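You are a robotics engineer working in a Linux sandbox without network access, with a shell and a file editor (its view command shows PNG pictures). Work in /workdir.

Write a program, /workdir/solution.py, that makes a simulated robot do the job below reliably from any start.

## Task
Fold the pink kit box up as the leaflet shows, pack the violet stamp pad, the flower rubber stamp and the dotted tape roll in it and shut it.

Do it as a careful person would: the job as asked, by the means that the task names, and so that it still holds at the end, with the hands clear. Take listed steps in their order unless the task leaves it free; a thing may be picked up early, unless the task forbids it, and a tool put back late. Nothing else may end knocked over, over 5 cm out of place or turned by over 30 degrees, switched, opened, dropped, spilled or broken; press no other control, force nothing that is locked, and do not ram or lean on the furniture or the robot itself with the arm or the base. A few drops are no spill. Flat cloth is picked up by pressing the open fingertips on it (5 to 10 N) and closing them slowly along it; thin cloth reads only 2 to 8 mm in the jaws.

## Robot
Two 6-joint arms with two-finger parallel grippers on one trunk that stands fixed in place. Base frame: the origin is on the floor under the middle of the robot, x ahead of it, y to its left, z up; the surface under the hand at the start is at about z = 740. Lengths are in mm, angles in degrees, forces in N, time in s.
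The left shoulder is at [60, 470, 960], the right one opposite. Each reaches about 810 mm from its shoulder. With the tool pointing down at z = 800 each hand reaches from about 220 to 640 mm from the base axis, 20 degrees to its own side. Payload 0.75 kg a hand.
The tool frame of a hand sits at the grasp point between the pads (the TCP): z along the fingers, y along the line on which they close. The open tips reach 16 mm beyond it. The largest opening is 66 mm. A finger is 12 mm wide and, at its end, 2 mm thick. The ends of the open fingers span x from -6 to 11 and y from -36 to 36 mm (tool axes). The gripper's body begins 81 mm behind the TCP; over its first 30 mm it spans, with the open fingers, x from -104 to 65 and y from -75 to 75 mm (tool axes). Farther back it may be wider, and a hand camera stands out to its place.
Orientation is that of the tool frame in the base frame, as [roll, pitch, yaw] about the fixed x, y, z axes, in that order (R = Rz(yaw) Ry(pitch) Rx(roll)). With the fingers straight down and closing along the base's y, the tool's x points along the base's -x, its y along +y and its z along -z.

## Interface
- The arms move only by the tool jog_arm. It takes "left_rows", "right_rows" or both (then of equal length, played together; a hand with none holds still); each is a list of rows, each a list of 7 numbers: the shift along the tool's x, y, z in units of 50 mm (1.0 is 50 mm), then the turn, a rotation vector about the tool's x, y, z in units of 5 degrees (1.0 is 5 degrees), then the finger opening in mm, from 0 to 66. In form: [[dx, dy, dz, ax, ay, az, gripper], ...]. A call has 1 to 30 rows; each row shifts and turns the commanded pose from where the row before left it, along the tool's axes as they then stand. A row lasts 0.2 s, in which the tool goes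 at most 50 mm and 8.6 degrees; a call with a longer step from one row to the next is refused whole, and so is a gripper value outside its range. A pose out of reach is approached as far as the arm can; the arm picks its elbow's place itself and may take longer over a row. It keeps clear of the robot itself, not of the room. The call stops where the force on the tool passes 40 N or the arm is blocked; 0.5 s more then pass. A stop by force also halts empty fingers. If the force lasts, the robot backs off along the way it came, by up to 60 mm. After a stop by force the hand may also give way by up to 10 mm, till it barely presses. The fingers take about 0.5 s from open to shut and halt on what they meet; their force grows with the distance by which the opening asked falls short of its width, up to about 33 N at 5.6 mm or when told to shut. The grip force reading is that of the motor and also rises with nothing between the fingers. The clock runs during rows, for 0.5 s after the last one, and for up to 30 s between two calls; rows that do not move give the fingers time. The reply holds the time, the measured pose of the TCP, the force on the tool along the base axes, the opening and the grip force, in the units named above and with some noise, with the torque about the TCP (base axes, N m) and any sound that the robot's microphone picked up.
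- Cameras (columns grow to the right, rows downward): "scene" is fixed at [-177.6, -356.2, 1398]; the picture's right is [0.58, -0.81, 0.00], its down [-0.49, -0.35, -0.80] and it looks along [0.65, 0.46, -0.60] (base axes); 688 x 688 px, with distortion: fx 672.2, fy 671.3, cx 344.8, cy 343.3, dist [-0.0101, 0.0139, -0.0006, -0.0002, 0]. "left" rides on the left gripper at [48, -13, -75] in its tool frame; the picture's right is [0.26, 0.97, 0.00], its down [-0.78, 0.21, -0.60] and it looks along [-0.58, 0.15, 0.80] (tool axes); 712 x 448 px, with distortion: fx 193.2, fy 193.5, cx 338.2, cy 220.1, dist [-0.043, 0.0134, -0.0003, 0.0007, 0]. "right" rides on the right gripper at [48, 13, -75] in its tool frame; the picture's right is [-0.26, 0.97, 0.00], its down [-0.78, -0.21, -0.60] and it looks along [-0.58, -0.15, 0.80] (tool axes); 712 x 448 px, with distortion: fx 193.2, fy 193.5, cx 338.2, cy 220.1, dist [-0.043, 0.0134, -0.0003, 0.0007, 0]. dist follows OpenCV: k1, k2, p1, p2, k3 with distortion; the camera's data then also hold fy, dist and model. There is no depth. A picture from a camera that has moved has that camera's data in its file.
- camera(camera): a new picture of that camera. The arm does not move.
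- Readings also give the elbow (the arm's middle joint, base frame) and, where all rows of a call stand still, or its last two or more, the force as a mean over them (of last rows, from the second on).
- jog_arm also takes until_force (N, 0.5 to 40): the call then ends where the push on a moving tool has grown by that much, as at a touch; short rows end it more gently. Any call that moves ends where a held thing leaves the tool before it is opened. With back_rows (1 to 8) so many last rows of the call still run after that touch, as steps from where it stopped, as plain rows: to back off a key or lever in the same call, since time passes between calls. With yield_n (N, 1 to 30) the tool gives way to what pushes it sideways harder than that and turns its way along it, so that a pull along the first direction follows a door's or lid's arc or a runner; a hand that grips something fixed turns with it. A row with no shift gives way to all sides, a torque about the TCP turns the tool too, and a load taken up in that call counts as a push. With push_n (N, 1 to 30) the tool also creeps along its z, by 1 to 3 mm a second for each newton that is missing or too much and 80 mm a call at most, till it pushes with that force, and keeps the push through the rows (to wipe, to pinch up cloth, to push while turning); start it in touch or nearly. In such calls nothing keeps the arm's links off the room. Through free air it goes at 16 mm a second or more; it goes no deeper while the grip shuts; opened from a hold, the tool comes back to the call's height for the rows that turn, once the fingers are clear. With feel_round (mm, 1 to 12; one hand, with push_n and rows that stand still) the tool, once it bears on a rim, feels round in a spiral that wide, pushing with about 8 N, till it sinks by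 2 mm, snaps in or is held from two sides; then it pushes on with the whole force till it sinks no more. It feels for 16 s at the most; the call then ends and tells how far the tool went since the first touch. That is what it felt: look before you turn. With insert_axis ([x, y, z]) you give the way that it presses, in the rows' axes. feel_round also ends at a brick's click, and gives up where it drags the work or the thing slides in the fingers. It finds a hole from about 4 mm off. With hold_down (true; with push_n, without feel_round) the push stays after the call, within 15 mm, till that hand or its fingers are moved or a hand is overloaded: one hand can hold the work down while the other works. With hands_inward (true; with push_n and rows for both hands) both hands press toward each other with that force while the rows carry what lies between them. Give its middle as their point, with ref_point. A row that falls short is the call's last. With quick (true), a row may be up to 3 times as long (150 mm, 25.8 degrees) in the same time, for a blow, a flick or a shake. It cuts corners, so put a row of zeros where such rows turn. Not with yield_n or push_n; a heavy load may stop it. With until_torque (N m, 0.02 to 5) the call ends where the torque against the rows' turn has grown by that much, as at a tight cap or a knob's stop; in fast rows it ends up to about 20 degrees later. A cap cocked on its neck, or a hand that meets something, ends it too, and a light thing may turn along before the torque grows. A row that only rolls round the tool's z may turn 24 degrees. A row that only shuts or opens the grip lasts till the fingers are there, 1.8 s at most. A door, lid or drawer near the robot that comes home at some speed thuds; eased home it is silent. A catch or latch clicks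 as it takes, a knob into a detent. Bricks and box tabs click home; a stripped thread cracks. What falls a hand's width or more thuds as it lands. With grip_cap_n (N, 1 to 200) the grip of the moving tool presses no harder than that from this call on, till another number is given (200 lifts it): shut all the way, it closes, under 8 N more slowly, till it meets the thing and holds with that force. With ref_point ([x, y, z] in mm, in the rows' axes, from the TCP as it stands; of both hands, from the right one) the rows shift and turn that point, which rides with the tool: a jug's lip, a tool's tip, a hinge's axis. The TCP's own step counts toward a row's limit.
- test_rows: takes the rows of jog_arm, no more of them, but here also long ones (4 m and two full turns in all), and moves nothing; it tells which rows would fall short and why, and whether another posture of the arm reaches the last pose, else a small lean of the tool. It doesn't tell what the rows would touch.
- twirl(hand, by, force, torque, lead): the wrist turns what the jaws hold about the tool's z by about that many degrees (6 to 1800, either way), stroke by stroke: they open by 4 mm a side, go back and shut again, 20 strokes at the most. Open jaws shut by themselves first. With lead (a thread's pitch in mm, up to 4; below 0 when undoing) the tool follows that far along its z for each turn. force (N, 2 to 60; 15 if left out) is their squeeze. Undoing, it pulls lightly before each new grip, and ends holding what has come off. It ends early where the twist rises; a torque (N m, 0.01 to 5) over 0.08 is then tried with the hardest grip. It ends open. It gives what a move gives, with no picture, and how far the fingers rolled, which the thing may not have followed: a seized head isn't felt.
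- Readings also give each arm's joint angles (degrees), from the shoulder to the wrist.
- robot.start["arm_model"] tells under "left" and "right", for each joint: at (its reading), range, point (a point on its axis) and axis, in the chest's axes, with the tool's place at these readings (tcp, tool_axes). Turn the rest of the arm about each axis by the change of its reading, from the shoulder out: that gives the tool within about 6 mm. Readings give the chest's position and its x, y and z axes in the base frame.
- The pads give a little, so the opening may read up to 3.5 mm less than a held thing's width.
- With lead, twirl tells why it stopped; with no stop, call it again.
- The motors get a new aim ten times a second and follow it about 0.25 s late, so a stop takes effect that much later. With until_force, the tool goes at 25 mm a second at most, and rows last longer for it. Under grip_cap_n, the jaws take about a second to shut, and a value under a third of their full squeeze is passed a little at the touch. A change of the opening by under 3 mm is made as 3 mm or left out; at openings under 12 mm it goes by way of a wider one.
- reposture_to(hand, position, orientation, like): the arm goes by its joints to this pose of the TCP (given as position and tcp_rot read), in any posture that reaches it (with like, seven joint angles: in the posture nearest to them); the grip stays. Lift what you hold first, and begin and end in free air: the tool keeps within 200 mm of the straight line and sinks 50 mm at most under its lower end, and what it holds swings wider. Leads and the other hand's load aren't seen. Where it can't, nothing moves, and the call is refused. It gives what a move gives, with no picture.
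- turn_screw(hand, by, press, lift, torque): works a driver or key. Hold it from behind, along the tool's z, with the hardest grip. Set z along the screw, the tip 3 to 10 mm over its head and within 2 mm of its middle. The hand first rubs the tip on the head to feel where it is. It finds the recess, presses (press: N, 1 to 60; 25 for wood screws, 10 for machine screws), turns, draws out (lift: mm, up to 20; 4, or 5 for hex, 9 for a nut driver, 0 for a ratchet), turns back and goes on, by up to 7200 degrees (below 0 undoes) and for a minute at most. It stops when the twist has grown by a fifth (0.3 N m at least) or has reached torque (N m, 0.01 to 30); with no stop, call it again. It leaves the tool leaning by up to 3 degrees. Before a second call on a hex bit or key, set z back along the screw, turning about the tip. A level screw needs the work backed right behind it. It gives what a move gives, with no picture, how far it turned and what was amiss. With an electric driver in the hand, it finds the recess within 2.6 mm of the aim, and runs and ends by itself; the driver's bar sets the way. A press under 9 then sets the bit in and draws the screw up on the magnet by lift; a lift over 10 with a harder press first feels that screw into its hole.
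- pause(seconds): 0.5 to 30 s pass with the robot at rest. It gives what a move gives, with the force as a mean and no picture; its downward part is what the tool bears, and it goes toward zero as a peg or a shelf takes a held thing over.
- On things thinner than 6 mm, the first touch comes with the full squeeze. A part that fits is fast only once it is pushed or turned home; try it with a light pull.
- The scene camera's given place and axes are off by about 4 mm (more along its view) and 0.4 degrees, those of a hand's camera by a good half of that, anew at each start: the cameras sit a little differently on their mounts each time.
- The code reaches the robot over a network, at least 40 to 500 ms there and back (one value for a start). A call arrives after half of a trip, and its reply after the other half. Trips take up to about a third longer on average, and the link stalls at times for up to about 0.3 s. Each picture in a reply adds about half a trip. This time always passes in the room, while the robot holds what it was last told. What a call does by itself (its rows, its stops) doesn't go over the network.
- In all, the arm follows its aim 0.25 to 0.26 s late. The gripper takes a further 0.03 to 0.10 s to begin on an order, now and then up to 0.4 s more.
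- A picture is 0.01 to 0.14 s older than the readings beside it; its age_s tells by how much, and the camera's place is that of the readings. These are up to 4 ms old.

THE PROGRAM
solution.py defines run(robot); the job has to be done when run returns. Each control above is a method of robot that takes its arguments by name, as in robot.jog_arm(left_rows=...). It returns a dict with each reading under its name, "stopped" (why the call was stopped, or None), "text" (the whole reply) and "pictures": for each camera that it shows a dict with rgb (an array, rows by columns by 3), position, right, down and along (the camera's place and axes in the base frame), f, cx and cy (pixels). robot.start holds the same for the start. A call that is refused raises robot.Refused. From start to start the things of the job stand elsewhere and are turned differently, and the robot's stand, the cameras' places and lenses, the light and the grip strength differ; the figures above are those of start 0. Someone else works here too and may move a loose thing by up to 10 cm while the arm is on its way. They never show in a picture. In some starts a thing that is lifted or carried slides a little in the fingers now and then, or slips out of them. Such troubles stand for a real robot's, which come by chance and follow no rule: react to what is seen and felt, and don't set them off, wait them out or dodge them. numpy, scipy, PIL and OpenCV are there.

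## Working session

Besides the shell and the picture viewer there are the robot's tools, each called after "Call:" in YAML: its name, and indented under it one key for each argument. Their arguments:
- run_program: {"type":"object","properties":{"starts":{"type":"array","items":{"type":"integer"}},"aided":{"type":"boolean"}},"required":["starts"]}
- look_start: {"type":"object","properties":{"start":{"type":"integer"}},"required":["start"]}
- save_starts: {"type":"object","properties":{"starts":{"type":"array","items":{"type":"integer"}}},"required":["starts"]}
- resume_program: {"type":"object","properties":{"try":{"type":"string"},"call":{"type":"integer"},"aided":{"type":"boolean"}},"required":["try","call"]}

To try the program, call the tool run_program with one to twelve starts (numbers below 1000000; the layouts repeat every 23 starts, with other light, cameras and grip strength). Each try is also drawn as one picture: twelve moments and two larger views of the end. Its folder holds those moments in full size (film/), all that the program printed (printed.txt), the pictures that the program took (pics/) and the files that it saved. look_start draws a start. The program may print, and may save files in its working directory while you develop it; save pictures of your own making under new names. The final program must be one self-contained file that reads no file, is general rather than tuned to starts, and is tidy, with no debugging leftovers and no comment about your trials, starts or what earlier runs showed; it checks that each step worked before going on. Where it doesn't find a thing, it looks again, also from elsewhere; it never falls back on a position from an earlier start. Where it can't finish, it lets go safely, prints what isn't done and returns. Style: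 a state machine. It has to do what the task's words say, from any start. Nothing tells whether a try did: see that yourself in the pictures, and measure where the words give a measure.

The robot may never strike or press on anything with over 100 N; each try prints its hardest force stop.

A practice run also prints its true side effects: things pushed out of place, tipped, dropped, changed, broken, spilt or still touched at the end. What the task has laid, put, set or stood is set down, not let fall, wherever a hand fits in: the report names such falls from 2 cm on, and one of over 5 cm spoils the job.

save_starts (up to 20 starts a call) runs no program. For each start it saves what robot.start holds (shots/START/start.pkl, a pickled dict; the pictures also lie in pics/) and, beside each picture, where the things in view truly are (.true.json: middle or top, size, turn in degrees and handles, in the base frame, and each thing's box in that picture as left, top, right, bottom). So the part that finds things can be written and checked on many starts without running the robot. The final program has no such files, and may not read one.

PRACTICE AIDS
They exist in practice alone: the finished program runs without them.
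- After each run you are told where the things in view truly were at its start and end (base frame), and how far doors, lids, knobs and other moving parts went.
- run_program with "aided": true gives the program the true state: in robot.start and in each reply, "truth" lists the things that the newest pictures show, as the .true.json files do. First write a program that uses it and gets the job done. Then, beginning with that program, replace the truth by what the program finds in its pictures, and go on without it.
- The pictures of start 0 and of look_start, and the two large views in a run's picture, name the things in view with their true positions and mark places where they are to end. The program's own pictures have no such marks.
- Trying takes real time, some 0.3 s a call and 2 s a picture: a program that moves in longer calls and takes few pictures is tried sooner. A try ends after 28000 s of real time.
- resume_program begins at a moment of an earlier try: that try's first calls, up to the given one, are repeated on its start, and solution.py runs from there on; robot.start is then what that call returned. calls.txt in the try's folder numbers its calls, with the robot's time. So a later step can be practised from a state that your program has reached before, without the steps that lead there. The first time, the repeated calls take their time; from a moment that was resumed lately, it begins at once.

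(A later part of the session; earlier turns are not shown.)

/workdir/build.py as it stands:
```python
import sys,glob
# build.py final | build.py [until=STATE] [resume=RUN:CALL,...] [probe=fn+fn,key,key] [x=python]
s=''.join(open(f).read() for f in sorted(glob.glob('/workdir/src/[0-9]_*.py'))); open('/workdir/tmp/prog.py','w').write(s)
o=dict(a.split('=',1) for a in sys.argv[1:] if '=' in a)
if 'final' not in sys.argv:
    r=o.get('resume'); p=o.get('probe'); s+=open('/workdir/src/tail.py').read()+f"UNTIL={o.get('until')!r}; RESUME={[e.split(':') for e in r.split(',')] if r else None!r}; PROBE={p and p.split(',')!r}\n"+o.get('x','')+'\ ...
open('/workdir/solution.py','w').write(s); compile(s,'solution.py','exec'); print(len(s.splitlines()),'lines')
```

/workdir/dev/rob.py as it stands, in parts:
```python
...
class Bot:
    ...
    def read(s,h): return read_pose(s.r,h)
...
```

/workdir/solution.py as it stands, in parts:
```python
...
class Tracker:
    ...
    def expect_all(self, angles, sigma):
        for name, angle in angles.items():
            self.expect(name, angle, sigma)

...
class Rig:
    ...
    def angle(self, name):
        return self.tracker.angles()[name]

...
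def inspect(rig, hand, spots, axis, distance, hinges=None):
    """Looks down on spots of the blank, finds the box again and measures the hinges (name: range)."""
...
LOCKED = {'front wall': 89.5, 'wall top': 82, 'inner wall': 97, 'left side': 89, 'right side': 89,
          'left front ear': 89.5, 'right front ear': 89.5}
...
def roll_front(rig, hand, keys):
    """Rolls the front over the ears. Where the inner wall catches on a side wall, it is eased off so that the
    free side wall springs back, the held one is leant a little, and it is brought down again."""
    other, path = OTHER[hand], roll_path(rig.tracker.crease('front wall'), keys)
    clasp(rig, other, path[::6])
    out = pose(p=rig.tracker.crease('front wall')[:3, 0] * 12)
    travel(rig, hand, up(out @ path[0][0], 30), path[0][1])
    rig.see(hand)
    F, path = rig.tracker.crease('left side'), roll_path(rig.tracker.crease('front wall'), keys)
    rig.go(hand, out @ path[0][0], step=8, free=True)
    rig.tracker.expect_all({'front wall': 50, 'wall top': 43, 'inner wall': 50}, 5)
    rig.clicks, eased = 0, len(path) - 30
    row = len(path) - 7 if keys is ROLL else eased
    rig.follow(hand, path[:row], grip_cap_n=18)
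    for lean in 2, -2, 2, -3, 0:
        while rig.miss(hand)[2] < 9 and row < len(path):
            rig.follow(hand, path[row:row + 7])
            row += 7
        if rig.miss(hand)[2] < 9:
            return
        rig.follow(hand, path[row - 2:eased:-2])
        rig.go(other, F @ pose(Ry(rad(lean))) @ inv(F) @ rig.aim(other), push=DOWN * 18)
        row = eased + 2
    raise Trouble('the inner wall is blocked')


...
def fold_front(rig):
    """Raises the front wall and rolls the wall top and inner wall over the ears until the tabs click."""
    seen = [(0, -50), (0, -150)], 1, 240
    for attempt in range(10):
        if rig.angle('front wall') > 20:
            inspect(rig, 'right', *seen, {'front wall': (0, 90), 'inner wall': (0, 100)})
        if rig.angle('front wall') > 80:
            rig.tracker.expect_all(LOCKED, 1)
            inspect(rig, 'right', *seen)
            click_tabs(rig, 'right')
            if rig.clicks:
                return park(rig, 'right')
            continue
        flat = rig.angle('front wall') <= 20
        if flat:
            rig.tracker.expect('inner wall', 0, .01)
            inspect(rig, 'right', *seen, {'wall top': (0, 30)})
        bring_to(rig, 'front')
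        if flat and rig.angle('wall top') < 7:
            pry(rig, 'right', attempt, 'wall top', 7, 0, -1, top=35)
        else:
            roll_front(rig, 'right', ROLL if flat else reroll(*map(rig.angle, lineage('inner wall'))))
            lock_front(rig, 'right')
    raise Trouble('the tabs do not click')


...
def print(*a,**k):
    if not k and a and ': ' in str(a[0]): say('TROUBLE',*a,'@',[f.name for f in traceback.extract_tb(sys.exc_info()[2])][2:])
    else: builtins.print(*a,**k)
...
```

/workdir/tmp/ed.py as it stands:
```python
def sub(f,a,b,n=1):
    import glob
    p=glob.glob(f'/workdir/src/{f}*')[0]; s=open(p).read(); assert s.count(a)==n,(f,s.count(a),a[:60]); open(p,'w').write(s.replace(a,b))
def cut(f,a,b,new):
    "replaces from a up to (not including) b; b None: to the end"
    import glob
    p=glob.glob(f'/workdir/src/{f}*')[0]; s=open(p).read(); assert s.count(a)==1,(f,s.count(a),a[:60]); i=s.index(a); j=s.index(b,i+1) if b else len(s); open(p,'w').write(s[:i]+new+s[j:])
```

View /workdir/tmp/v.png

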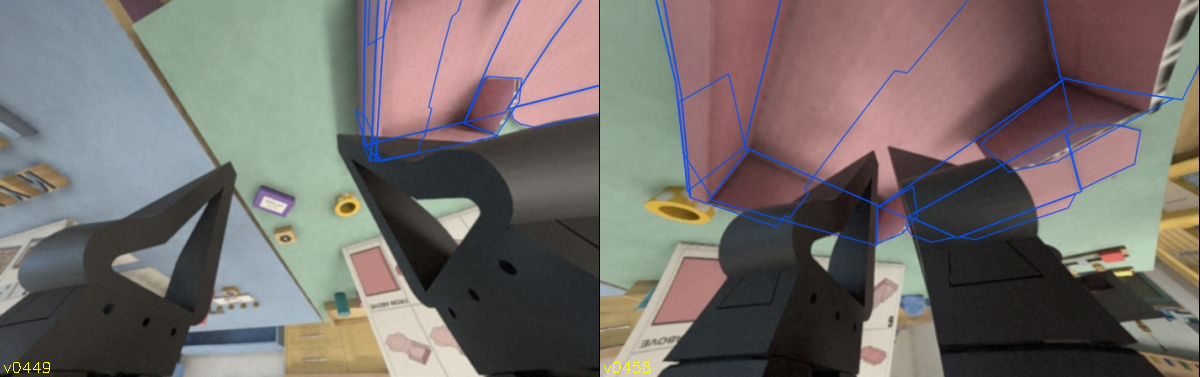

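```bash
cd /workdir/tmp; cat > e.py <<'E'
from ed import *
sub('6_',"""        if rig.angle('front wall') > 20:
            inspect(rig, 'right', *seen, {'front wall': (0, 90), 'inner wall': (0, 100)})
        if rig.angle('front wall') > 80:
""","""        if rig.clicks:
            rig.tracker.expect_all(LOCKED, 1)
        if rig.angle('front wall') > 20:
            inspect(rig, 'right', *seen, {'front wall': (0, 90), 'inner wall': (0, 100)})
        if rig.angle('front wall') > (70 if rig.clicks else 78):
""")
sub('4_',"    rig.clicks, eased = 0, len(path) - 30\n","    eased = len(path) - 30\n")
E
python3 e.py; cd ..; python3 build.py final; awk 'length>120{print FILENAME": "FNR}' solution.py; python3 - <<'E'
import ast,re,collections
s=open('solution.py').read(); t=ast.parse(s)
names=[n.name for n in ast.walk(t) if isinstance(n,(ast.FunctionDef,ast.ClassDef))]+[x.id for n in t.body if isinstance(n,ast.Assign) for tt in n.targets for x in ast.walk(tt) if isinstance(x,ast.Name)]
print([n for n in names if len(re.findall(r'\b'+n+r'\b',s))<2])
import builtins
defined=set(dir(builtins))|{n.name for n in ast.walk(t) if isinstance(n,(ast.FunctionDef,ast.ClassDef))}|{n.id for n in ast.walk(t) if isinstance(n,ast.Name) and isinstance(n.ctx,ast.Store)}|{a.arg for n in ast.walk(t) if isinstance(n,ast.arguments) for a in n.args+n.kwonlyargs+[x for x in (n.vararg,n.kwarg) if x]}|{(a.asname or a.name) for n in ast.walk(t) if isinstance(n,(ast.Import,ast.ImportFrom)) for a in n.names}
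print({n.id for n in ast.walk(t) if isinstance(n,ast.Name)}-defined)
for f in ast.walk(t):
    if isinstance(f,ast.FunctionDef):
        st={n.id for n in ast.walk(f) if isinstance(n,ast.Name) and isinstance(n.ctx,ast.Store)}|{a.arg for a in f.args.args}; ld={n.id for n in ast.walk(f) if isinstance(n,ast.Name) and isinstance(n.ctx,ast.Load)}
        if st-ld-{'_','self'}: print(f.name,st-ld-{'_','self'})
E
grep -n "return views\|= inspect\|return inspect" solution.py; sed -n '/^class Table/,/^# ------.*driving/p' solution.py | head -150
```

```text
2038 lines
[]
{'trouble'}
carry {'hand'}
1116:            return views[0]
1935:        view = inspect(rig, 'right', [(0, -10)], 0, 250)
class Table:
    """A plan of the table top: how far it goes, and where other things stand on it."""

    def __init__(self, tracker, views):
        card = on_plan(outlines(tracker.poses()))
        ring = ~card & (distance_to(card) < 30)
        layers = [[view.from_above(tracker.camera(view), layer * (1 - view.dark), TABLE)
                   for layer in (1, view.red, view.warm, view.light / view.level)] for view in views]
        seen, red, warm, light = np.moveaxis(np.array(layers), 1, 0)
        seen = seen > .99
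        self.hue = np.median(red[seen & ring]), np.median(warm[seen & ring])
        bare = (seen & self.is_bare(red, warm)).any(0) | card
        bare = cv2.morphologyEx(bare.astype(np.uint8), cv2.MORPH_OPEN, np.ones((3, 3)))
        parts = cv2.connectedComponents(bare, connectivity=4)[1]
        hull = cv2.convexHull(np.argwhere((parts == np.median(parts[card])) & ~card)[:, ::-1].astype(np.int32))
        self.top = cv2.fillConvexPoly(np.zeros_like(bare), hull, 1) > 0
        self.taken = cv2.morphologyEx(np.uint8(self.top & (bare == 0)), cv2.MORPH_OPEN, np.ones((3, 3))) > 0
        self.edge = np.median(PLAN_X[self.top[:, np.abs(PLAN_Y - 50) < 200].argmax(0)])
        white = (seen & (np.abs(red - .01) < .025) & (np.abs(warm - .03) < .04) & (light > .8)).any(0)
        white &= (bare == 0) & (PLAN[..., 0] > self.edge + 150) & (distance_to(self.top) < 60)
        patches = cv2.connectedComponents(cv2.morphologyEx(np.uint8(white), cv2.MORPH_OPEN, np.ones((8, 8))))[1]
        self.to_leaflet = distance_to((patches > 0) & (np.bincount(patches.ravel())[patches] > 250))

    def is_bare(self, red, warm):
        return (np.abs(red - self.hue[0]) < .028) & (np.abs(warm - self.hue[1]) < .035)


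def is_violet(view):
    return (view.warm < -.05) & (view.red > .01)


def is_yellow(view):
    return (view.warm > .165) & (view.red > .03)


def is_wood(view):
    return (view.warm > .06) & (view.warm <= .165) & (view.red > .025)


class Item:
    """A thing to pack: its size as it lies, its place and turn, and its place in the box."""

    def __init__(self, name, size, is_colour, slot, is_round=False):
        self.name, self.is_colour, self.slot = name, is_colour, slot
        self.flat_size = self.size = size
        self.is_round, self.place, self.set_down = is_round, None, False

    def pose(self):
        return flat_pose(*self.place, TABLE)

    def corners(self, place=None, size=None):
        length, width, height = size or self.size
        if self.is_round and length == width:
            rim = [(length / 2 * np.cos(a), width / 2 * np.sin(a)) for a in np.arange(16) * np.pi / 8]
        else:
            rim = [(x * length / 2, y * width / 2) for x, y in ((1, 1), (-1, 1), (-1, -1), (1, -1))]
        T = flat_pose(*(self.place if place is None else place), TABLE)
        return app(T, [(x, y, z) for z in (0, height) for x, y in rim])

    def footprint(self):
        corners = self.corners()
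        return corners[:len(corners) // 2]

    def radius(self):
        return norm(self.footprint()[0, :2] - self.place[:2])

    def find(self, view, camera, table, region, screens):
        """Looks for the item in a region of the plan, but not on the screens (outlines). Gives how well it
        was seen, its place and its size."""
        own = self.is_colour(view) & (view.paint(camera, screens) == 0)
        others = (is_violet(view) | is_yellow(view) | is_wood(view)) & ~own
        ground = (view.card > .5) & ~own | table.is_bare(view.red, view.warm)
        votes = np.float32(own) - ground - (others if self.is_colour is is_wood else 0)
        blob = cv2.blur(view.from_above(camera, np.float32(own) - .5 * others, TABLE + 15), (11, 11)) * region
        blob *= cv2.blur(view.from_above(camera, ground, TABLE + 15), (27, 27)) > .3
        if blob.max() < .15:
            return 0, None, None

        def cover(place, size, layer=votes):
            hull = cv2.convexHull(np.float32(project(view.lens, camera, self.corners(place, size))))
            mask = cv2.fillConvexPoly(np.zeros(own.shape, np.uint8), np.int32(np.round(hull * 16)), 1, shift=4)
            return total_under(layer, mask)
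        length, width, height = self.flat_size
        xy, fits = PLAN[np.unravel_index(blob.argmax(), blob.shape)], []
        for size, weight in (self.flat_size, 1), ((length, height, width), .85):
            turns = not (self.is_round and size == self.flat_size)
            for yaw in (0, 45, 90, 135) if turns else (0,):
                place, score = climb(lambda p: cover(p, size), [*xy, yaw], [6, 6, 16 * turns], 5)
                fits.append((score * weight, tuple(place), size))
        _, place, size = max(fits)
        if plan_value(np.float32(region), [place[:2]])[0] < .5:
            return 0, None, None
        pixels = project(view.lens, camera, self.corners(place, size))
        whole = (pixels > 0).all() and (pixels < own.shape[::-1]).all()
        share = cover(place, size) / (cover(place, size, np.ones_like(votes)) + 1)
        return share * (1 if whole else .5), np.array(place), size


def kit_items():
    return [Item('stamp pad', (70, 46, 17), is_violet, (0, 3)),
            Item('rubber stamp', (42, 42, 19), is_wood, (-54, 3)),
            Item('tape roll', (45, 45, 18), is_yellow, (52, 3), is_round=True)]


# ---------------------------------------------------------------- driving the soft arms
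```

```bash
cd /workdir; cp solution.py tmp/solution_077.py; rm -rf tmp/src_077; cp -r src tmp/src_077; grep -c "DEV ONLY\|pickle\|open(" solution.py
```

```text
0
```

Call:
run_program:
  starts: [112,113,114,115,116,117,118,119,120,121,122,123]

```text
start 112: the program ran to its end; ended at 2038 s after 792 calls; force stops 0; side effects: none; picture: runs/077_start112/film.png
truly, at the start (base frame, mm): pink kit box middle [359.0, 28.0, 741.0], turned -5.0 degrees; violet stamp pad middle [282.0, -230.0, 748.0], turned -71.0 degrees; pink kit box inside top [359.0, 29.0, 743.0], turned -5.0 degrees; flower rubber stamp middle [435.0, -236.0, 749.0], turned 83.0 degrees; dotted tape roll middle [392.0, -381.0, 749.0], turned 99.0 degrees; pink kit box left side middle [243.0, 39.0, 741.0], turned to 0.0 degrees (shut 90.0, open 0.0); pink kit box left front ear middle [234.0, -58.0, 741.0], turned to -0.0 degrees (shut 90.0, open 0.0); pink kit box front wall middle [350.0, -68.0, 741.0], turned to -0.0 degrees (shut 90.0, open 0.0); pink kit box wall top middle [347.0, -96.0, 741.0], turned to -0.0 degrees (shut 90.0, open 0.0); pink kit box left back ear middle [252.0, 134.0, 741.0], turned to 0.0 degrees (shut 90.0, open 0.0); pink kit box inner wall middle [345.0, -123.0, 741.0], turned to -0.0 degrees (shut 90.0, open 0.0); pink kit box back wall middle [368.0, 124.0, 741.0], turned to -0.0 degrees (shut 90.0, open 0.0); pink kit box right side middle [475.0, 17.0, 741.0], turned to 0.0 degrees (shut 90.0, open 0.0); pink kit box right front ear middle [465.0, -80.0, 741.0], turned to -0.0 degrees (shut 90.0, open 0.0); pink kit box left lid wing middle [272.0, 227.0, 741.0], turned to 0.0 degrees (shut 90.0, open 0.0); pink kit box right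 back ear middle [483.0, 112.0, 741.0], turned to 0.0 degrees (shut 90.0, open 0.0)
truly, at the end (base frame, mm): pink kit box middle [389.0, -104.0, 741.0], turned -2.0 degrees; violet stamp pad middle [387.0, -98.0, 751.0], turned -92.0 degrees; pink kit box inside top [389.0, -102.0, 743.0], turned -2.0 degrees; flower rubber stamp middle [335.0, -100.0, 752.0], turned -3.0 degrees; dotted tape roll middle [439.0, -103.0, 752.0], turned -141.0 degrees; red swatch pad middle [295.0, 530.0, 752.0], turned -90.0 degrees; spine bar middle [351.0, 530.0, 751.0], turned -90.0 degrees; purple swatch pad middle [419.0, 530.0, 752.0], turned -90.0 degrees; slatted paper rest middle [410.0, 530.0, 744.0], turned -90.0 degrees; pink kit box wall top middle [386.0, -173.0, 791.0], turned to 80.6 degrees (shut 90.0, open 0.0); pink kit box left front ear middle [323.0, -170.0, 766.0], turned to 89.6 degrees (shut 90.0, open 0.0); pink kit box front wall middle [386.0, -176.0, 766.0], turned to 89.5 degrees (shut 90.0, open 0.0); pink kit box inner wall middle [386.0, -169.0, 767.0], turned to 98.4 degrees (shut 90.0, open 0.0); pink kit box lid flap middle [386.0, -164.0, 765.0], turned to 84.8 degrees (shut 90.0, open 0.0); orange swatch pad middle [497.0, 530.0, 752.0], turned -90.0 degrees; pink kit box left side middle [297.0, -100.0, 766.0], turned to 89.7 degrees (shut 90.0, open 0.0)
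truly, parts that move: pink kit box left side turns from 90 (shut) to 0 (open) degrees: 0 at the start, 0 to 137.8 on the way, 89.7 at the end; pink kit box left front ear turns from 90 (shut) to 0 (open) degrees: -0 at the start, -6.8 to 146.6 on the way, 89.6 at the end; pink kit box front wall turns from 90 (shut) to 0 (open) degrees: -0 at the start, -0.1 to 90.6 on the way, 89.5 at the end; pink kit box wall top turns from 90 (shut) to 0 (open) degrees: -0 at the start, -0.1 to 91.6 on the way, 80.6 at the end; pink kit box left back ear turns from 90 (shut) to 0 (open) degrees: 0 at the start, -6.8 to 147.1 on the way, 89.4 at the end; pink kit box inner wall turns from 90 (shut) to 0 (open) degrees: -0 at the start, -0 to 109.9 on the way, 98.4 at the end; pink kit box back wall turns from 90 (shut) to 0 (open) degrees: -0 at the start, -0.7 to 90.5 on the way, 87.6 at the end; pink kit box right side turns from 90 (shut) to 0 (open) degrees: 0 at the start, 0 to 142.1 on the way, 89.7 at the end
The box is folded, packed and shut.

start 113: the program ran to its end; ended at 2145 s after 752 calls; force stops 0; side effects: none; picture: runs/077_start113/film.png
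truly, at the start (base frame, mm): pink kit box middle [424.0, 5.0, 741.0], turned 14.0 degrees; violet stamp pad middle [334.0, -285.0, 748.0], turned -4.0 degrees; pink kit box inside top [424.0, 7.0, 743.0], turned 14.0 degrees; flower rubber stamp middle [417.0, -256.0, 749.0], turned -177.0 degrees; dotted tape roll middle [486.0, -372.0, 749.0], turned -4.0 degrees; pink kit box left side middle [311.0, -22.0, 741.0], turned to 0.0 degrees (shut 90.0, open 0.0); pink kit box left back ear middle [289.0, 71.0, 741.0], turned to 0.0 degrees (shut 90.0, open 0.0); pink kit box left front ear middle [334.0, -117.0, 741.0], turned to -0.0 degrees (shut 90.0, open 0.0); pink kit box back wall middle [402.0, 99.0, 741.0], turned to -0.0 degrees (shut 90.0, open 0.0); pink kit box front wall middle [447.0, -88.0, 741.0], turned to -0.0 degrees (shut 90.0, open 0.0); pink kit box wall top middle [453.0, -115.0, 741.0], turned to -0.0 degrees (shut 90.0, open 0.0); pink kit box inner wall middle [460.0, -142.0, 741.0], turned to -0.0 degrees (shut 90.0, open 0.0); pink kit box left lid wing middle [277.0, 165.0, 741.0], turned to 0.0 degrees (shut 90.0, open 0.0); pink kit box right side middle [537.0, 33.0, 741.0], turned to 0.0 degrees (shut 90.0, open 0.0); pink kit box lid middle [380.0, 187.0, 741.0], turned to -0.0 degrees (shut 90.0, open 0.0); pink kit box right back ear middle [514.0, 126.0, 741.0], turned to 0.0 degrees (shut 90.0, open 0.0)
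truly, at the end (base frame, mm): pink kit box middle [393.0, -88.0, 741.0], turned -3.0 degrees; violet stamp pad middle [393.0, -84.0, 751.0], turned -93.0 degrees; pink kit box inside top [393.0, -86.0, 743.0], turned -3.0 degrees; flower rubber stamp middle [342.0, -85.0, 752.0], turned 88.0 degrees; dotted tape roll middle [444.0, -88.0, 752.0], turned 113.0 degrees; red swatch pad middle [295.0, 530.0, 752.0], turned -90.0 degrees; spine bar middle [351.0, 530.0, 751.0], turned -90.0 degrees; purple swatch pad middle [419.0, 530.0, 752.0], turned -90.0 degrees; slatted paper rest middle [410.0, 530.0, 744.0], turned -90.0 degrees; pink kit box wall top middle [390.0, -156.0, 791.0], turned to 80.3 degrees (shut 90.0, open 0.0); pink kit box left front ear middle [327.0, -153.0, 766.0], turned to 89.6 degrees (shut 90.0, open 0.0); pink kit box front wall middle [390.0, -159.0, 766.0], turned to 89.5 degrees (shut 90.0, open 0.0); orange swatch pad middle [497.0, 530.0, 752.0], turned -90.0 degrees; pink kit box inner wall middle [390.0, -152.0, 768.0], turned to 98.8 degrees (shut 90.0, open 0.0); pink kit box lid flap middle [390.0, -148.0, 764.0], turned to 84.6 degrees (shut 90.0, open 0.0); pink kit box left side middle [301.0, -84.0, 766.0], turned to 89.7 degrees (shut 90.0, open 0.0)
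truly, parts that move: pink kit box left side turns from 90 (shut) to 0 (open) degrees: 0 at the start, 0 to 135.4 on the way, 89.7 at the end; pink kit box left back ear turns from 90 (shut) to 0 (open) degrees: 0 at the start, -2.1 to 146.3 on the way, 89.4 at the end; pink kit box left front ear turns from 90 (shut) to 0 (open) degrees: -0 at the start, -2.1 to 146.6 on the way, 89.6 at the end; pink kit box back wall turns from 90 (shut) to 0 (open) degrees: -0 at the start, -0.8 to 90.5 on the way, 87.6 at the end; pink kit box front wall turns from 90 (shut) to 0 (open) degrees: -0 at the start, -0.1 to 90.7 on the way, 89.5 at the end; pink kit box wall top turns from 90 (shut) to 0 (open) degrees: -0 at the start, -0.1 to 98.4 on the way, 80.3 at the end; pink kit box inner wall turns from 90 (shut) to 0 (open) degrees: -0 at the start, -0 to 107.6 on the way, 98.8 at the end; pink kit box left lid wing turns from 90 (shut) to 0 (open) degrees: 0 at the start, -0.3 to 148.3 on the way, 88.6 at the end
place the blank: the rubber stamp is not in the fingers
The box is folded, packed and shut.

start 114: the program ran to its end; ended at 1912 s after 813 calls; force stops 0; side effects: none; picture: runs/077_start114/film.png
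truly, at the start (base frame, mm): pink kit box middle [467.0, 149.0, 741.0], turned -20.0 degrees; violet stamp pad middle [423.0, -130.0, 748.0], turned -103.0 degrees; pink kit box inside top [467.0, 150.0, 743.0], turned -20.0 degrees; flower rubber stamp middle [558.0, -77.0, 749.0], turned 12.0 degrees; dotted tape roll middle [518.0, -209.0, 749.0], turned -138.0 degrees; pink kit box left front ear middle [325.0, 97.0, 741.0], turned to -0.0 degrees (shut 90.0, open 0.0); pink kit box left side middle [357.0, 188.0, 741.0], turned to 0.0 degrees (shut 90.0, open 0.0); pink kit box front wall middle [434.0, 58.0, 741.0], turned to -0.0 degrees (shut 90.0, open 0.0); pink kit box wall top middle [425.0, 32.0, 741.0], turned to -0.0 degrees (shut 90.0, open 0.0); pink kit box left back ear middle [390.0, 278.0, 741.0], turned to 0.0 degrees (shut 90.0, open 0.0); pink kit box inner wall middle [415.0, 6.0, 741.0], turned to 0.0 degrees (shut 90.0, open 0.0); pink kit box back wall middle [499.0, 239.0, 741.0], turned to -0.0 degrees (shut 90.0, open 0.0); pink kit box right front ear middle [543.0, 18.0, 741.0], turned to -0.0 degrees (shut 90.0, open 0.0); pink kit box left lid wing middle [432.0, 364.0, 741.0], turned to 0.0 degrees (shut 90.0, open 0.0); pink kit box right side middle [576.0, 109.0, 741.0], turned to 0.0 degrees (shut 90.0, open 0.0); pink kit box lid middle [530.0, 325.0, 741.0], turned to 0.0 degrees (shut 90.0, open 0.0)
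truly, at the end (base frame, mm): pink kit box middle [399.0, -99.0, 741.0], turned 0.0 degrees; violet stamp pad middle [403.0, -99.0, 751.0], turned -90.0 degrees; pink kit box inside top [399.0, -97.0, 743.0], turned 0.0 degrees; dotted tape roll middle [454.0, -98.0, 752.0], turned -136.0 degrees; poster letter h middle [265.0, -579.0, 752.0], turned -90.0 degrees; spacing quad middle [343.0, -579.0, 749.0], turned -90.0 degrees; pink kit box wall top middle [400.0, -167.0, 791.0], turned to 80.7 degrees (shut 90.0, open 0.0); pink kit box left front ear middle [337.0, -168.0, 766.0], turned to 89.6 degrees (shut 90.0, open 0.0); pink kit box front wall middle [400.0, -171.0, 766.0], turned to 89.5 degrees (shut 90.0, open 0.0); pink kit box inner wall middle [400.0, -163.0, 767.0], turned to 98.3 degrees (shut 90.0, open 0.0); pink kit box lid flap middle [400.0, -159.0, 766.0], turned to 85.6 degrees (shut 90.0, open 0.0); pink kit box left side middle [308.0, -99.0, 766.0], turned to 89.7 degrees (shut 90.0, open 0.0); poster letter n middle [421.0, -645.0, 752.0], turned -90.0 degrees; pink kit box left lid wing middle [312.0, -95.0, 770.0], turned to 88.6 degrees (shut 90.0, open 0.0); red swatch pad middle [395.0, 680.0, 752.0], turned -90.0 degrees; pink kit box lid middle [399.0, -92.0, 788.0], turned to 94.2 degrees (shut 90.0, open 0.0)
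truly, parts that move: pink kit box left front ear turns from 90 (shut) to 0 (open) degrees: -0 at the start, -1 to 146.5 on the way, 89.6 at the end; pink kit box left side turns from 90 (shut) to 0 (open) degrees: 0 at the start, 0 to 133.5 on the way, 89.7 at the end; pink kit box front wall turns from 90 (shut) to 0 (open) degrees: -0 at the start, -0.1 to 90.7 on the way, 89.5 at the end; pink kit box wall top turns from 90 (shut) to 0 (open) degrees: -0 at the start, -0 to 96.6 on the way, 80.7 at the end; pink kit box left back ear turns from 90 (shut) to 0 (open) degrees: 0 at the start, -1 to 147 on the way, 89.4 at the end; pink kit box inner wall turns from 90 (shut) to 0 (open) degrees: 0 at the start, 0 to 108.9 on the way, 98.3 at the end; pink kit box back wall turns from 90 (shut) to 0 (open) degrees: -0 at the start, -0.9 to 90.5 on the way, 87.5 at the end; pink kit box right front ear turns from 90 (shut) to 0 (open) degrees: -0 at the start, -11.9 to 128.5 on the way, 89.6 at the end
The box is folded, packed and shut.

start 115: the program ran to its end; ended at 1982 s after 841 calls; force stops 0; side effects: none; picture: runs/077_start115/film.png
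truly, at the start (base frame, mm): pink kit box middle [388.0, 156.0, 741.0], turned 3.0 degrees; violet stamp pad middle [320.0, -96.0, 748.0], turned 113.0 degrees; pink kit box inside top [388.0, 158.0, 743.0], turned 3.0 degrees; flower rubber stamp middle [472.0, -64.0, 749.0], turned 50.0 degrees; dotted tape roll middle [525.0, -204.0, 749.0], turned 72.0 degrees; pink kit box left side middle [272.0, 151.0, 741.0], turned to 0.0 degrees (shut 90.0, open 0.0); pink kit box front wall middle [392.0, 60.0, 741.0], turned to -0.0 degrees (shut 90.0, open 0.0); pink kit box left front ear middle [277.0, 53.0, 741.0], turned to -0.0 degrees (shut 90.0, open 0.0); pink kit box wall top middle [394.0, 32.0, 741.0], turned to -0.0 degrees (shut 90.0, open 0.0); pink kit box back wall middle [384.0, 252.0, 741.0], turned to -0.0 degrees (shut 90.0, open 0.0); pink kit box left back ear middle [268.0, 246.0, 741.0], turned to 0.0 degrees (shut 90.0, open 0.0); pink kit box inner wall middle [395.0, 5.0, 741.0], turned to -0.0 degrees (shut 90.0, open 0.0); pink kit box right side middle [504.0, 161.0, 741.0], turned to 0.0 degrees (shut 90.0, open 0.0); pink kit box right front ear middle [508.0, 64.0, 741.0], turned to -0.0 degrees (shut 90.0, open 0.0); pink kit box right back ear middle [499.0, 257.0, 741.0], turned to 0.0 degrees (shut 90.0, open 0.0); pink kit box lid middle [379.0, 343.0, 741.0], turned to -0.0 degrees (shut 90.0, open 0.0)
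truly, at the end (base frame, mm): pink kit box middle [396.0, -118.0, 741.0], turned -1.0 degrees; violet stamp pad middle [397.0, -110.0, 751.0], turned 89.0 degrees; pink kit box inside top [396.0, -116.0, 743.0], turned -1.0 degrees; dotted tape roll middle [449.0, -115.0, 752.0], turned 134.0 degrees; pink kit box wall top middle [395.0, -186.0, 791.0], turned to 80.5 degrees (shut 90.0, open 0.0); pink kit box left front ear middle [333.0, -185.0, 766.0], turned to 89.6 degrees (shut 90.0, open 0.0); pink kit box front wall middle [395.0, -189.0, 766.0], turned to 89.5 degrees (shut 90.0, open 0.0); pink kit box inner wall middle [395.0, -182.0, 768.0], turned to 98.5 degrees (shut 90.0, open 0.0); spacing quad middle [243.0, -629.0, 749.0], turned -90.0 degrees; red swatch pad middle [295.0, 630.0, 752.0], turned -90.0 degrees; pink kit box lid flap middle [395.0, -178.0, 764.0], turned to 84.5 degrees (shut 90.0, open 0.0); spine bar middle [351.0, 630.0, 751.0], turned -90.0 degrees; poster letter h middle [165.0, -629.0, 752.0], turned -90.0 degrees; pink kit box left side middle [304.0, -116.0, 766.0], turned to 89.8 degrees (shut 90.0, open 0.0); pink kit box left lid wing middle [308.0, -111.0, 769.0], turned to 88.3 degrees (shut 90.0, open 0.0); purple swatch pad middle [419.0, 630.0, 752.0], turned -90.0 degrees
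truly, parts that move: pink kit box left side turns from 90 (shut) to 0 (open) degrees: 0 at the start, 0 to 136.5 on the way, 89.8 at the end; pink kit box front wall turns from 90 (shut) to 0 (open) degrees: -0 at the start, -0.1 to 90.7 on the way, 89.5 at the end; pink kit box left front ear turns from 90 (shut) to 0 (open) degrees: -0 at the start, -4.1 to 146.4 on the way, 89.6 at the end; pink kit box wall top turns from 90 (shut) to 0 (open) degrees: -0 at the start, -0.1 to 96.4 on the way, 80.5 at the end; pink kit box back wall turns from 90 (shut) to 0 (open) degrees: -0 at the start, -0.7 to 90.5 on the way, 87.6 at the end; pink kit box left back ear turns from 90 (shut) to 0 (open) degrees: 0 at the start, -4.1 to 146.7 on the way, 89.4 at the end; pink kit box inner wall turns from 90 (shut) to 0 (open) degrees: -0 at the start, -0 to 108.8 on the way, 98.5 at the end; pink kit box right side turns from 90 (shut) to 0 (open) degrees: 0 at the start, 0 to 140.4 on the way, 89.8 at the end
place the blank: the rubber stamp is not in the fingers
The box is folded, packed and shut.

start 116: the program ran to its end; ended at 1751 s after 717 calls; force stops 0; side effects: none; picture: runs/077_start116/film.png
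truly, at the start (base frame, mm): pink kit box middle [416.0, 83.0, 741.0], turned 1.0 degrees; violet stamp pad middle [397.0, -254.0, 748.0], turned 99.0 degrees; pink kit box inside top [416.0, 84.0, 743.0], turned 1.0 degrees; flower rubber stamp middle [592.0, -123.0, 749.0], turned -104.0 degrees; dotted tape roll middle [618.0, -196.0, 749.0], turned 80.0 degrees; pink kit box left side middle [300.0, 80.0, 741.0], turned to 0.0 degrees (shut 90.0, open 0.0); pink kit box left back ear middle [298.0, 175.0, 741.0], turned to 0.0 degrees (shut 90.0, open 0.0); pink kit box inner wall middle [420.0, -69.0, 741.0], turned to -0.0 degrees (shut 90.0, open 0.0); pink kit box back wall middle [414.0, 179.0, 741.0], turned to -0.0 degrees (shut 90.0, open 0.0); pink kit box wall top middle [420.0, -42.0, 741.0], turned to -0.0 degrees (shut 90.0, open 0.0); pink kit box left front ear middle [303.0, -18.0, 741.0], turned to -0.0 degrees (shut 90.0, open 0.0); pink kit box front wall middle [419.0, -14.0, 741.0], turned to -0.0 degrees (shut 90.0, open 0.0); pink kit box left lid wing middle [306.0, 270.0, 741.0], turned to 0.0 degrees (shut 90.0, open 0.0); pink kit box lid middle [412.0, 270.0, 741.0], turned to -0.0 degrees (shut 90.0, open 0.0); pink kit box right side middle [533.0, 85.0, 741.0], turned to 0.0 degrees (shut 90.0, open 0.0); pink kit box right back ear middle [530.0, 181.0, 741.0], turned to 0.0 degrees (shut 90.0, open 0.0)
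truly, at the end (base frame, mm): pink kit box middle [408.0, -58.0, 741.0], turned 0.0 degrees; violet stamp pad middle [409.0, -51.0, 751.0], turned 90.0 degrees; pink kit box inside top [408.0, -56.0, 743.0], turned 0.0 degrees; flower rubber stamp middle [658.0, -80.0, 749.0], turned -110.0 degrees; dotted tape roll middle [618.0, -196.0, 749.0], turned 80.0 degrees; pink kit box lid flap middle [407.0, 151.0, 873.0], turned to 70.7 degrees (shut 90.0, open 0.0); red swatch pad middle [345.0, 580.0, 752.0], turned -90.0 degrees; spine bar middle [401.0, 580.0, 751.0], turned -90.0 degrees; pink kit box left lid wing middle [319.0, 95.0, 829.0], turned to 88.4 degrees (shut 90.0, open 0.0); purple swatch pad middle [469.0, 580.0, 752.0], turned -90.0 degrees; slatted paper rest middle [460.0, 580.0, 744.0], turned -90.0 degrees; pink kit box wall top middle [408.0, -127.0, 791.0], turned to 80.6 degrees (shut 90.0, open 0.0); pink kit box left front ear middle [345.0, -127.0, 767.0], turned to 89.6 degrees (shut 90.0, open 0.0); pink kit box lid middle [407.0, 105.0, 813.0], turned to 0.3 degrees (shut 90.0, open 0.0); spacing quad middle [293.0, -679.0, 749.0], turned -90.0 degrees; pink kit box front wall middle [408.0, -130.0, 766.0], turned to 89.5 degrees (shut 90.0, open 0.0)
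truly, parts that move: pink kit box left side turns from 90 (shut) to 0 (open) degrees: 0 at the start, 0 to 137.5 on the way, 88.7 at the end; pink kit box left back ear turns from 90 (shut) to 0 (open) degrees: 0 at the start, -6.2 to 147.1 on the way, 88 at the end; pink kit box inner wall turns from 90 (shut) to 0 (open) degrees: -0 at the start, -0 to 108.2 on the way, 98.5 at the end; pink kit box back wall turns from 90 (shut) to 0 (open) degrees: -0 at the start, -0.8 to 89.1 on the way, 37.8 at the end; pink kit box wall top turns from 90 (shut) to 0 (open) degrees: -0 at the start, -0.1 to 96.1 on the way, 80.6 at the end; pink kit box left front ear turns from 90 (shut) to 0 (open) degrees: -0 at the start, -6.2 to 146.2 on the way, 89.6 at the end; pink kit box front wall turns from 90 (shut) to 0 (open) degrees: -0 at the start, -0.1 to 90.7 on the way, 89.5 at the end; pink kit box left lid wing turns from 90 (shut) to 0 (open) degrees: 0 at the start, -0.4 to 147.9 on the way, 88.4 at the end
pack the items: the rubber stamp is not in the fingers
pack the items: there is no way to carry the rubber stamp
pack the items: there is no way to carry the rubber stamp
pack the items: there is no way to carry the rubber stamp
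pack the items: there is no way to carry the rubber stamp
pack the items: there is no way to carry the rubber stamp
pack the items: there is no way to carry the rubber stamp
Not done: pack the items, shut the lid

start 117: the program ran to its end; ended at 1909 s after 808 calls; force stops 0; side effects: none; picture: runs/077_start117/film.png
truly, at the start (base frame, mm): pink kit box middle [452.0, 19.0, 741.0], turned -18.0 degrees; violet stamp pad middle [312.0, -181.0, 748.0], turned -14.0 degrees; pink kit box inside top [453.0, 20.0, 743.0], turned -18.0 degrees; flower rubber stamp middle [508.0, -218.0, 749.0], turned -102.0 degrees; dotted tape roll middle [413.0, -328.0, 749.0], turned -96.0 degrees; pink kit box left side middle [342.0, 54.0, 741.0], turned to 0.0 degrees (shut 90.0, open 0.0); pink kit box left back ear middle [371.0, 145.0, 741.0], turned to 0.0 degrees (shut 90.0, open 0.0); pink kit box left front ear middle [312.0, -39.0, 741.0], turned to -0.0 degrees (shut 90.0, open 0.0); pink kit box inner wall middle [407.0, -126.0, 741.0], turned to -0.0 degrees (shut 90.0, open 0.0); pink kit box back wall middle [481.0, 110.0, 741.0], turned to -0.0 degrees (shut 90.0, open 0.0); pink kit box front wall middle [423.0, -73.0, 741.0], turned to -0.0 degrees (shut 90.0, open 0.0); pink kit box left lid wing middle [409.0, 232.0, 741.0], turned to 0.0 degrees (shut 90.0, open 0.0); pink kit box wall top middle [415.0, -100.0, 741.0], turned to -0.0 degrees (shut 90.0, open 0.0); pink kit box lid middle [509.0, 197.0, 741.0], turned to -0.0 degrees (shut 90.0, open 0.0); pink kit box right front ear middle [534.0, -109.0, 741.0], turned to -0.0 degrees (shut 90.0, open 0.0); pink kit box right side middle [563.0, -16.0, 741.0], turned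 to 0.0 degrees (shut 90.0, open 0.0)
truly, at the end (base frame, mm): pink kit box middle [399.0, -95.0, 741.0], turned -1.0 degrees; violet stamp pad middle [397.0, -93.0, 751.0], turned -91.0 degrees; pink kit box inside top [399.0, -93.0, 743.0], turned -1.0 degrees; flower rubber stamp middle [344.0, -94.0, 752.0], turned 180.0 degrees; dotted tape roll middle [448.0, -94.0, 752.0], turned 23.0 degrees; red swatch pad middle [295.0, 580.0, 752.0], turned -90.0 degrees; spine bar middle [351.0, 580.0, 751.0], turned -90.0 degrees; purple swatch pad middle [419.0, 580.0, 752.0], turned -90.0 degrees; pink kit box wall top middle [398.0, -163.0, 791.0], turned to 80.3 degrees (shut 90.0, open 0.0); slatted paper rest middle [410.0, 580.0, 744.0], turned -90.0 degrees; pink kit box left front ear middle [335.0, -162.0, 766.0], turned to 89.6 degrees (shut 90.0, open 0.0); pink kit box front wall middle [398.0, -167.0, 766.0], turned to 89.5 degrees (shut 90.0, open 0.0); pink kit box inner wall middle [398.0, -160.0, 768.0], turned to 98.8 degrees (shut 90.0, open 0.0); pink kit box lid flap middle [398.0, -155.0, 765.0], turned to 85.1 degrees (shut 90.0, open 0.0); orange swatch pad middle [497.0, 580.0, 752.0], turned -90.0 degrees; spacing quad middle [243.0, -679.0, 749.0], turned -90.0 degrees
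truly, parts that move: pink kit box left side turns from 90 (shut) to 0 (open) degrees: 0 at the start, 0 to 136.6 on the way, 89.7 at the end; pink kit box left back ear turns from 90 (shut) to 0 (open) degrees: 0 at the start, -4.3 to 147.8 on the way, 89.4 at the end; pink kit box left front ear turns from 90 (shut) to 0 (open) degrees: -0 at the start, -4.3 to 146.3 on the way, 89.6 at the end; pink kit box inner wall turns from 90 (shut) to 0 (open) degrees: -0 at the start, -0 to 109.2 on the way, 98.8 at the end; pink kit box back wall turns from 90 (shut) to 0 (open) degrees: -0 at the start, -0.8 to 90.5 on the way, 87.5 at the end; pink kit box front wall turns from 90 (shut) to 0 (open) degrees: -0 at the start, -0.1 to 90.6 on the way, 89.5 at the end; pink kit box left lid wing turns from 90 (shut) to 0 (open) degrees: 0 at the start, -0.8 to 149.1 on the way, 88.7 at the end; pink kit box wall top turns from 90 (shut) to 0 (open) degrees: -0 at the start, -0.1 to 98 on the way, 80.3 at the end
The box is folded, packed and shut.

start 118: the program ran to its end; ended at 2089 s after 771 calls; force stops 0; side effects: none; picture: runs/077_start118/film.png
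truly, at the start (base frame, mm): pink kit box middle [392.0, 198.0, 741.0], turned -2.0 degrees; violet stamp pad middle [494.0, -183.0, 748.0], turned -4.0 degrees; pink kit box inside top [392.0, 200.0, 743.0], turned -2.0 degrees; flower rubber stamp middle [468.0, -32.0, 749.0], turned 159.0 degrees; dotted tape roll middle [546.0, -16.0, 749.0], turned 24.0 degrees; pink kit box inner wall middle [387.0, 46.0, 741.0], turned to -0.0 degrees (shut 90.0, open 0.0); pink kit box back wall middle [395.0, 294.0, 741.0], turned to -0.0 degrees (shut 90.0, open 0.0); pink kit box wall top middle [388.0, 74.0, 741.0], turned to -0.0 degrees (shut 90.0, open 0.0); pink kit box right back ear middle [511.0, 290.0, 741.0], turned to 0.0 degrees (shut 90.0, open 0.0); pink kit box lid middle [398.0, 385.0, 741.0], turned to -0.0 degrees (shut 90.0, open 0.0); pink kit box right lid wing middle [503.0, 385.0, 741.0], turned to 0.0 degrees (shut 90.0, open 0.0); pink kit box front wall middle [388.0, 102.0, 741.0], turned to -0.0 degrees (shut 90.0, open 0.0); pink kit box right side middle [508.0, 194.0, 741.0], turned to 0.0 degrees (shut 90.0, open 0.0); pink kit box left front ear middle [272.0, 104.0, 741.0], turned to -0.0 degrees (shut 90.0, open 0.0); pink kit box left back ear middle [279.0, 297.0, 741.0], turned to 0.0 degrees (shut 90.0, open 0.0); pink kit box left lid wing middle [293.0, 392.0, 741.0], turned to 0.0 degrees (shut 90.0, open 0.0)
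truly, at the end (base frame, mm): pink kit box middle [396.0, -106.0, 741.0], turned -3.0 degrees; violet stamp pad middle [395.0, -103.0, 751.0], turned -92.0 degrees; pink kit box inside top [396.0, -104.0, 743.0], turned -3.0 degrees; spacing quad middle [293.0, -579.0, 749.0], turned -90.0 degrees; poster letter h middle [215.0, -579.0, 752.0], turned -90.0 degrees; pink kit box wall top middle [393.0, -174.0, 791.0], turned to 80.5 degrees (shut 90.0, open 0.0); pink kit box left front ear middle [330.0, -171.0, 766.0], turned to 89.6 degrees (shut 90.0, open 0.0); pink kit box front wall middle [393.0, -177.0, 766.0], turned to 89.5 degrees (shut 90.0, open 0.0); pink kit box inner wall middle [393.0, -170.0, 768.0], turned to 98.5 degrees (shut 90.0, open 0.0); pink kit box lid flap middle [393.0, -166.0, 766.0], turned to 85.6 degrees (shut 90.0, open 0.0); poster letter n middle [371.0, -645.0, 752.0], turned -90.0 degrees; pink kit box left side middle [304.0, -101.0, 766.0], turned to 89.7 degrees (shut 90.0, open 0.0); red swatch pad middle [345.0, 680.0, 752.0], turned -90.0 degrees; pink kit box left lid wing middle [309.0, -97.0, 770.0], turned to 88.4 degrees (shut 90.0, open 0.0); pink kit box lid middle [396.0, -98.0, 788.0], turned to 94.2 degrees (shut 90.0, open 0.0); spine bar middle [401.0, 680.0, 751.0], turned -90.0 degrees
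truly, parts that move: pink kit box inner wall turns from 90 (shut) to 0 (open) degrees: -0 at the start, -0 to 109.4 on the way, 98.5 at the end; pink kit box back wall turns from 90 (shut) to 0 (open) degrees: -0 at the start, -0.8 to 90.5 on the way, 87.5 at the end; pink kit box wall top turns from 90 (shut) to 0 (open) degrees: -0 at the start, -0.1 to 97.8 on the way, 80.5 at the end; pink kit box right back ear turns from 90 (shut) to 0 (open) degrees: 0 at the start, -21.6 to 147.1 on the way, 89.4 at the end; pink kit box lid turns from 90 (shut) to 0 (open) degrees: -0 at the start, -2.7 to 94.3 on the way, 94.2 at the end; pink kit box right lid wing turns from 90 (shut) to 0 (open) degrees: 0 at the start, 0 to 149.4 on the way, 88 at the end; pink kit box front wall turns from 90 (shut) to 0 (open) degrees: -0 at the start, -0.1 to 90.5 on the way, 89.5 at the end; pink kit box right side turns from 90 (shut) to 0 (open) degrees: 0 at the start, 0 to 143.8 on the way, 89.7 at the end
The box is folded, packed and shut.

start 119: the program ran to its end; ended at 2130 s after 786 calls; force stops 0; side effects: none; picture: runs/077_start119/film.png
truly, at the start (base frame, mm): pink kit box middle [392.0, 9.0, 741.0], turned -3.0 degrees; violet stamp pad middle [444.0, -259.0, 748.0], turned 48.0 degrees; pink kit box inside top [392.0, 11.0, 743.0], turned -3.0 degrees; flower rubber stamp middle [455.0, -346.0, 749.0], turned 93.0 degrees; dotted tape roll middle [534.0, -281.0, 749.0], turned 162.0 degrees; pink kit box left side middle [276.0, 14.0, 741.0], turned to 0.0 degrees (shut 90.0, open 0.0); pink kit box back wall middle [396.0, 105.0, 741.0], turned to -0.0 degrees (shut 90.0, open 0.0); pink kit box left back ear middle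 [280.0, 110.0, 741.0], turned to 0.0 degrees (shut 90.0, open 0.0); pink kit box front wall middle [388.0, -87.0, 741.0], turned to -0.0 degrees (shut 90.0, open 0.0); pink kit box left front ear middle [272.0, -83.0, 741.0], turned to -0.0 degrees (shut 90.0, open 0.0); pink kit box wall top middle [387.0, -115.0, 741.0], turned to -0.0 degrees (shut 90.0, open 0.0); pink kit box right side middle [508.0, 4.0, 741.0], turned to 0.0 degrees (shut 90.0, open 0.0); pink kit box lid middle [400.0, 196.0, 741.0], turned to -0.0 degrees (shut 90.0, open 0.0); pink kit box right back ear middle [512.0, 99.0, 741.0], turned to 0.0 degrees (shut 90.0, open 0.0); pink kit box left lid wing middle [295.0, 204.0, 741.0], turned to 0.0 degrees (shut 90.0, open 0.0); pink kit box inner wall middle [385.0, -143.0, 741.0], turned to -0.0 degrees (shut 90.0, open 0.0)
truly, at the end (base frame, mm): pink kit box middle [394.0, -108.0, 741.0], turned 0.0 degrees; violet stamp pad middle [396.0, -104.0, 751.0], turned 89.0 degrees; pink kit box inside top [394.0, -106.0, 743.0], turned 0.0 degrees; dotted tape roll middle [445.0, -109.0, 752.0], turned 164.0 degrees; red swatch pad middle [295.0, 530.0, 752.0], turned -90.0 degrees; spine bar middle [351.0, 530.0, 751.0], turned -90.0 degrees; purple swatch pad middle [419.0, 530.0, 752.0], turned -90.0 degrees; slatted paper rest middle [410.0, 530.0, 744.0], turned -90.0 degrees; pink kit box wall top middle [394.0, -177.0, 791.0], turned to 80.6 degrees (shut 90.0, open 0.0); pink kit box left front ear middle [332.0, -177.0, 766.0], turned to 89.6 degrees (shut 90.0, open 0.0); pink kit box front wall middle [394.0, -180.0, 766.0], turned to 89.5 degrees (shut 90.0, open 0.0); pink kit box lid flap middle [394.0, -168.0, 772.0],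 turned to 87.5 degrees (shut 90.0, open 0.0); pink kit box inner wall middle [394.0, -173.0, 767.0], turned to 98.4 degrees (shut 90.0, open 0.0); orange swatch pad middle [497.0, 530.0, 752.0], turned -90.0 degrees; pink kit box left lid wing middle [307.0, -104.0, 773.0], turned to 89.2 degrees (shut 90.0, open 0.0); pink kit box left side middle [302.0, -108.0, 766.0], turned to 89.7 degrees (shut 90.0, open 0.0)
truly, parts that move: pink kit box left side turns from 90 (shut) to 0 (open) degrees: 0 at the start, 0 to 137.4 on the way, 89.7 at the end; pink kit box back wall turns from 90 (shut) to 0 (open) degrees: -0 at the start, -0.7 to 90.5 on the way, 87.4 at the end; pink kit box left back ear turns from 90 (shut) to 0 (open) degrees: 0 at the start, -5.9 to 146.2 on the way, 89.4 at the end; pink kit box front wall turns from 90 (shut) to 0 (open) degrees: -0 at the start, -0.1 to 90.6 on the way, 89.5 at the end; pink kit box left front ear turns from 90 (shut) to 0 (open) degrees: -0 at the start, -5.9 to 146.5 on the way, 89.6 at the end; pink kit box wall top turns from 90 (shut) to 0 (open) degrees: -0 at the start, -0.1 to 98.6 on the way, 80.6 at the end; pink kit box right side turns from 90 (shut) to 0 (open) degrees: 0 at the start, 0 to 138.4 on the way, 89.7 at the end; pink kit box lid turns from 90 (shut) to 0 (open) degrees: -0 at the start, -4.4 to 92.9 on the way, 92.1 at the end
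The box is folded, packed and shut.

start 120: the program ran to its end; ended at 1919 s after 835 calls; force stops 0; side effects: none; picture: runs/077_start120/film.png
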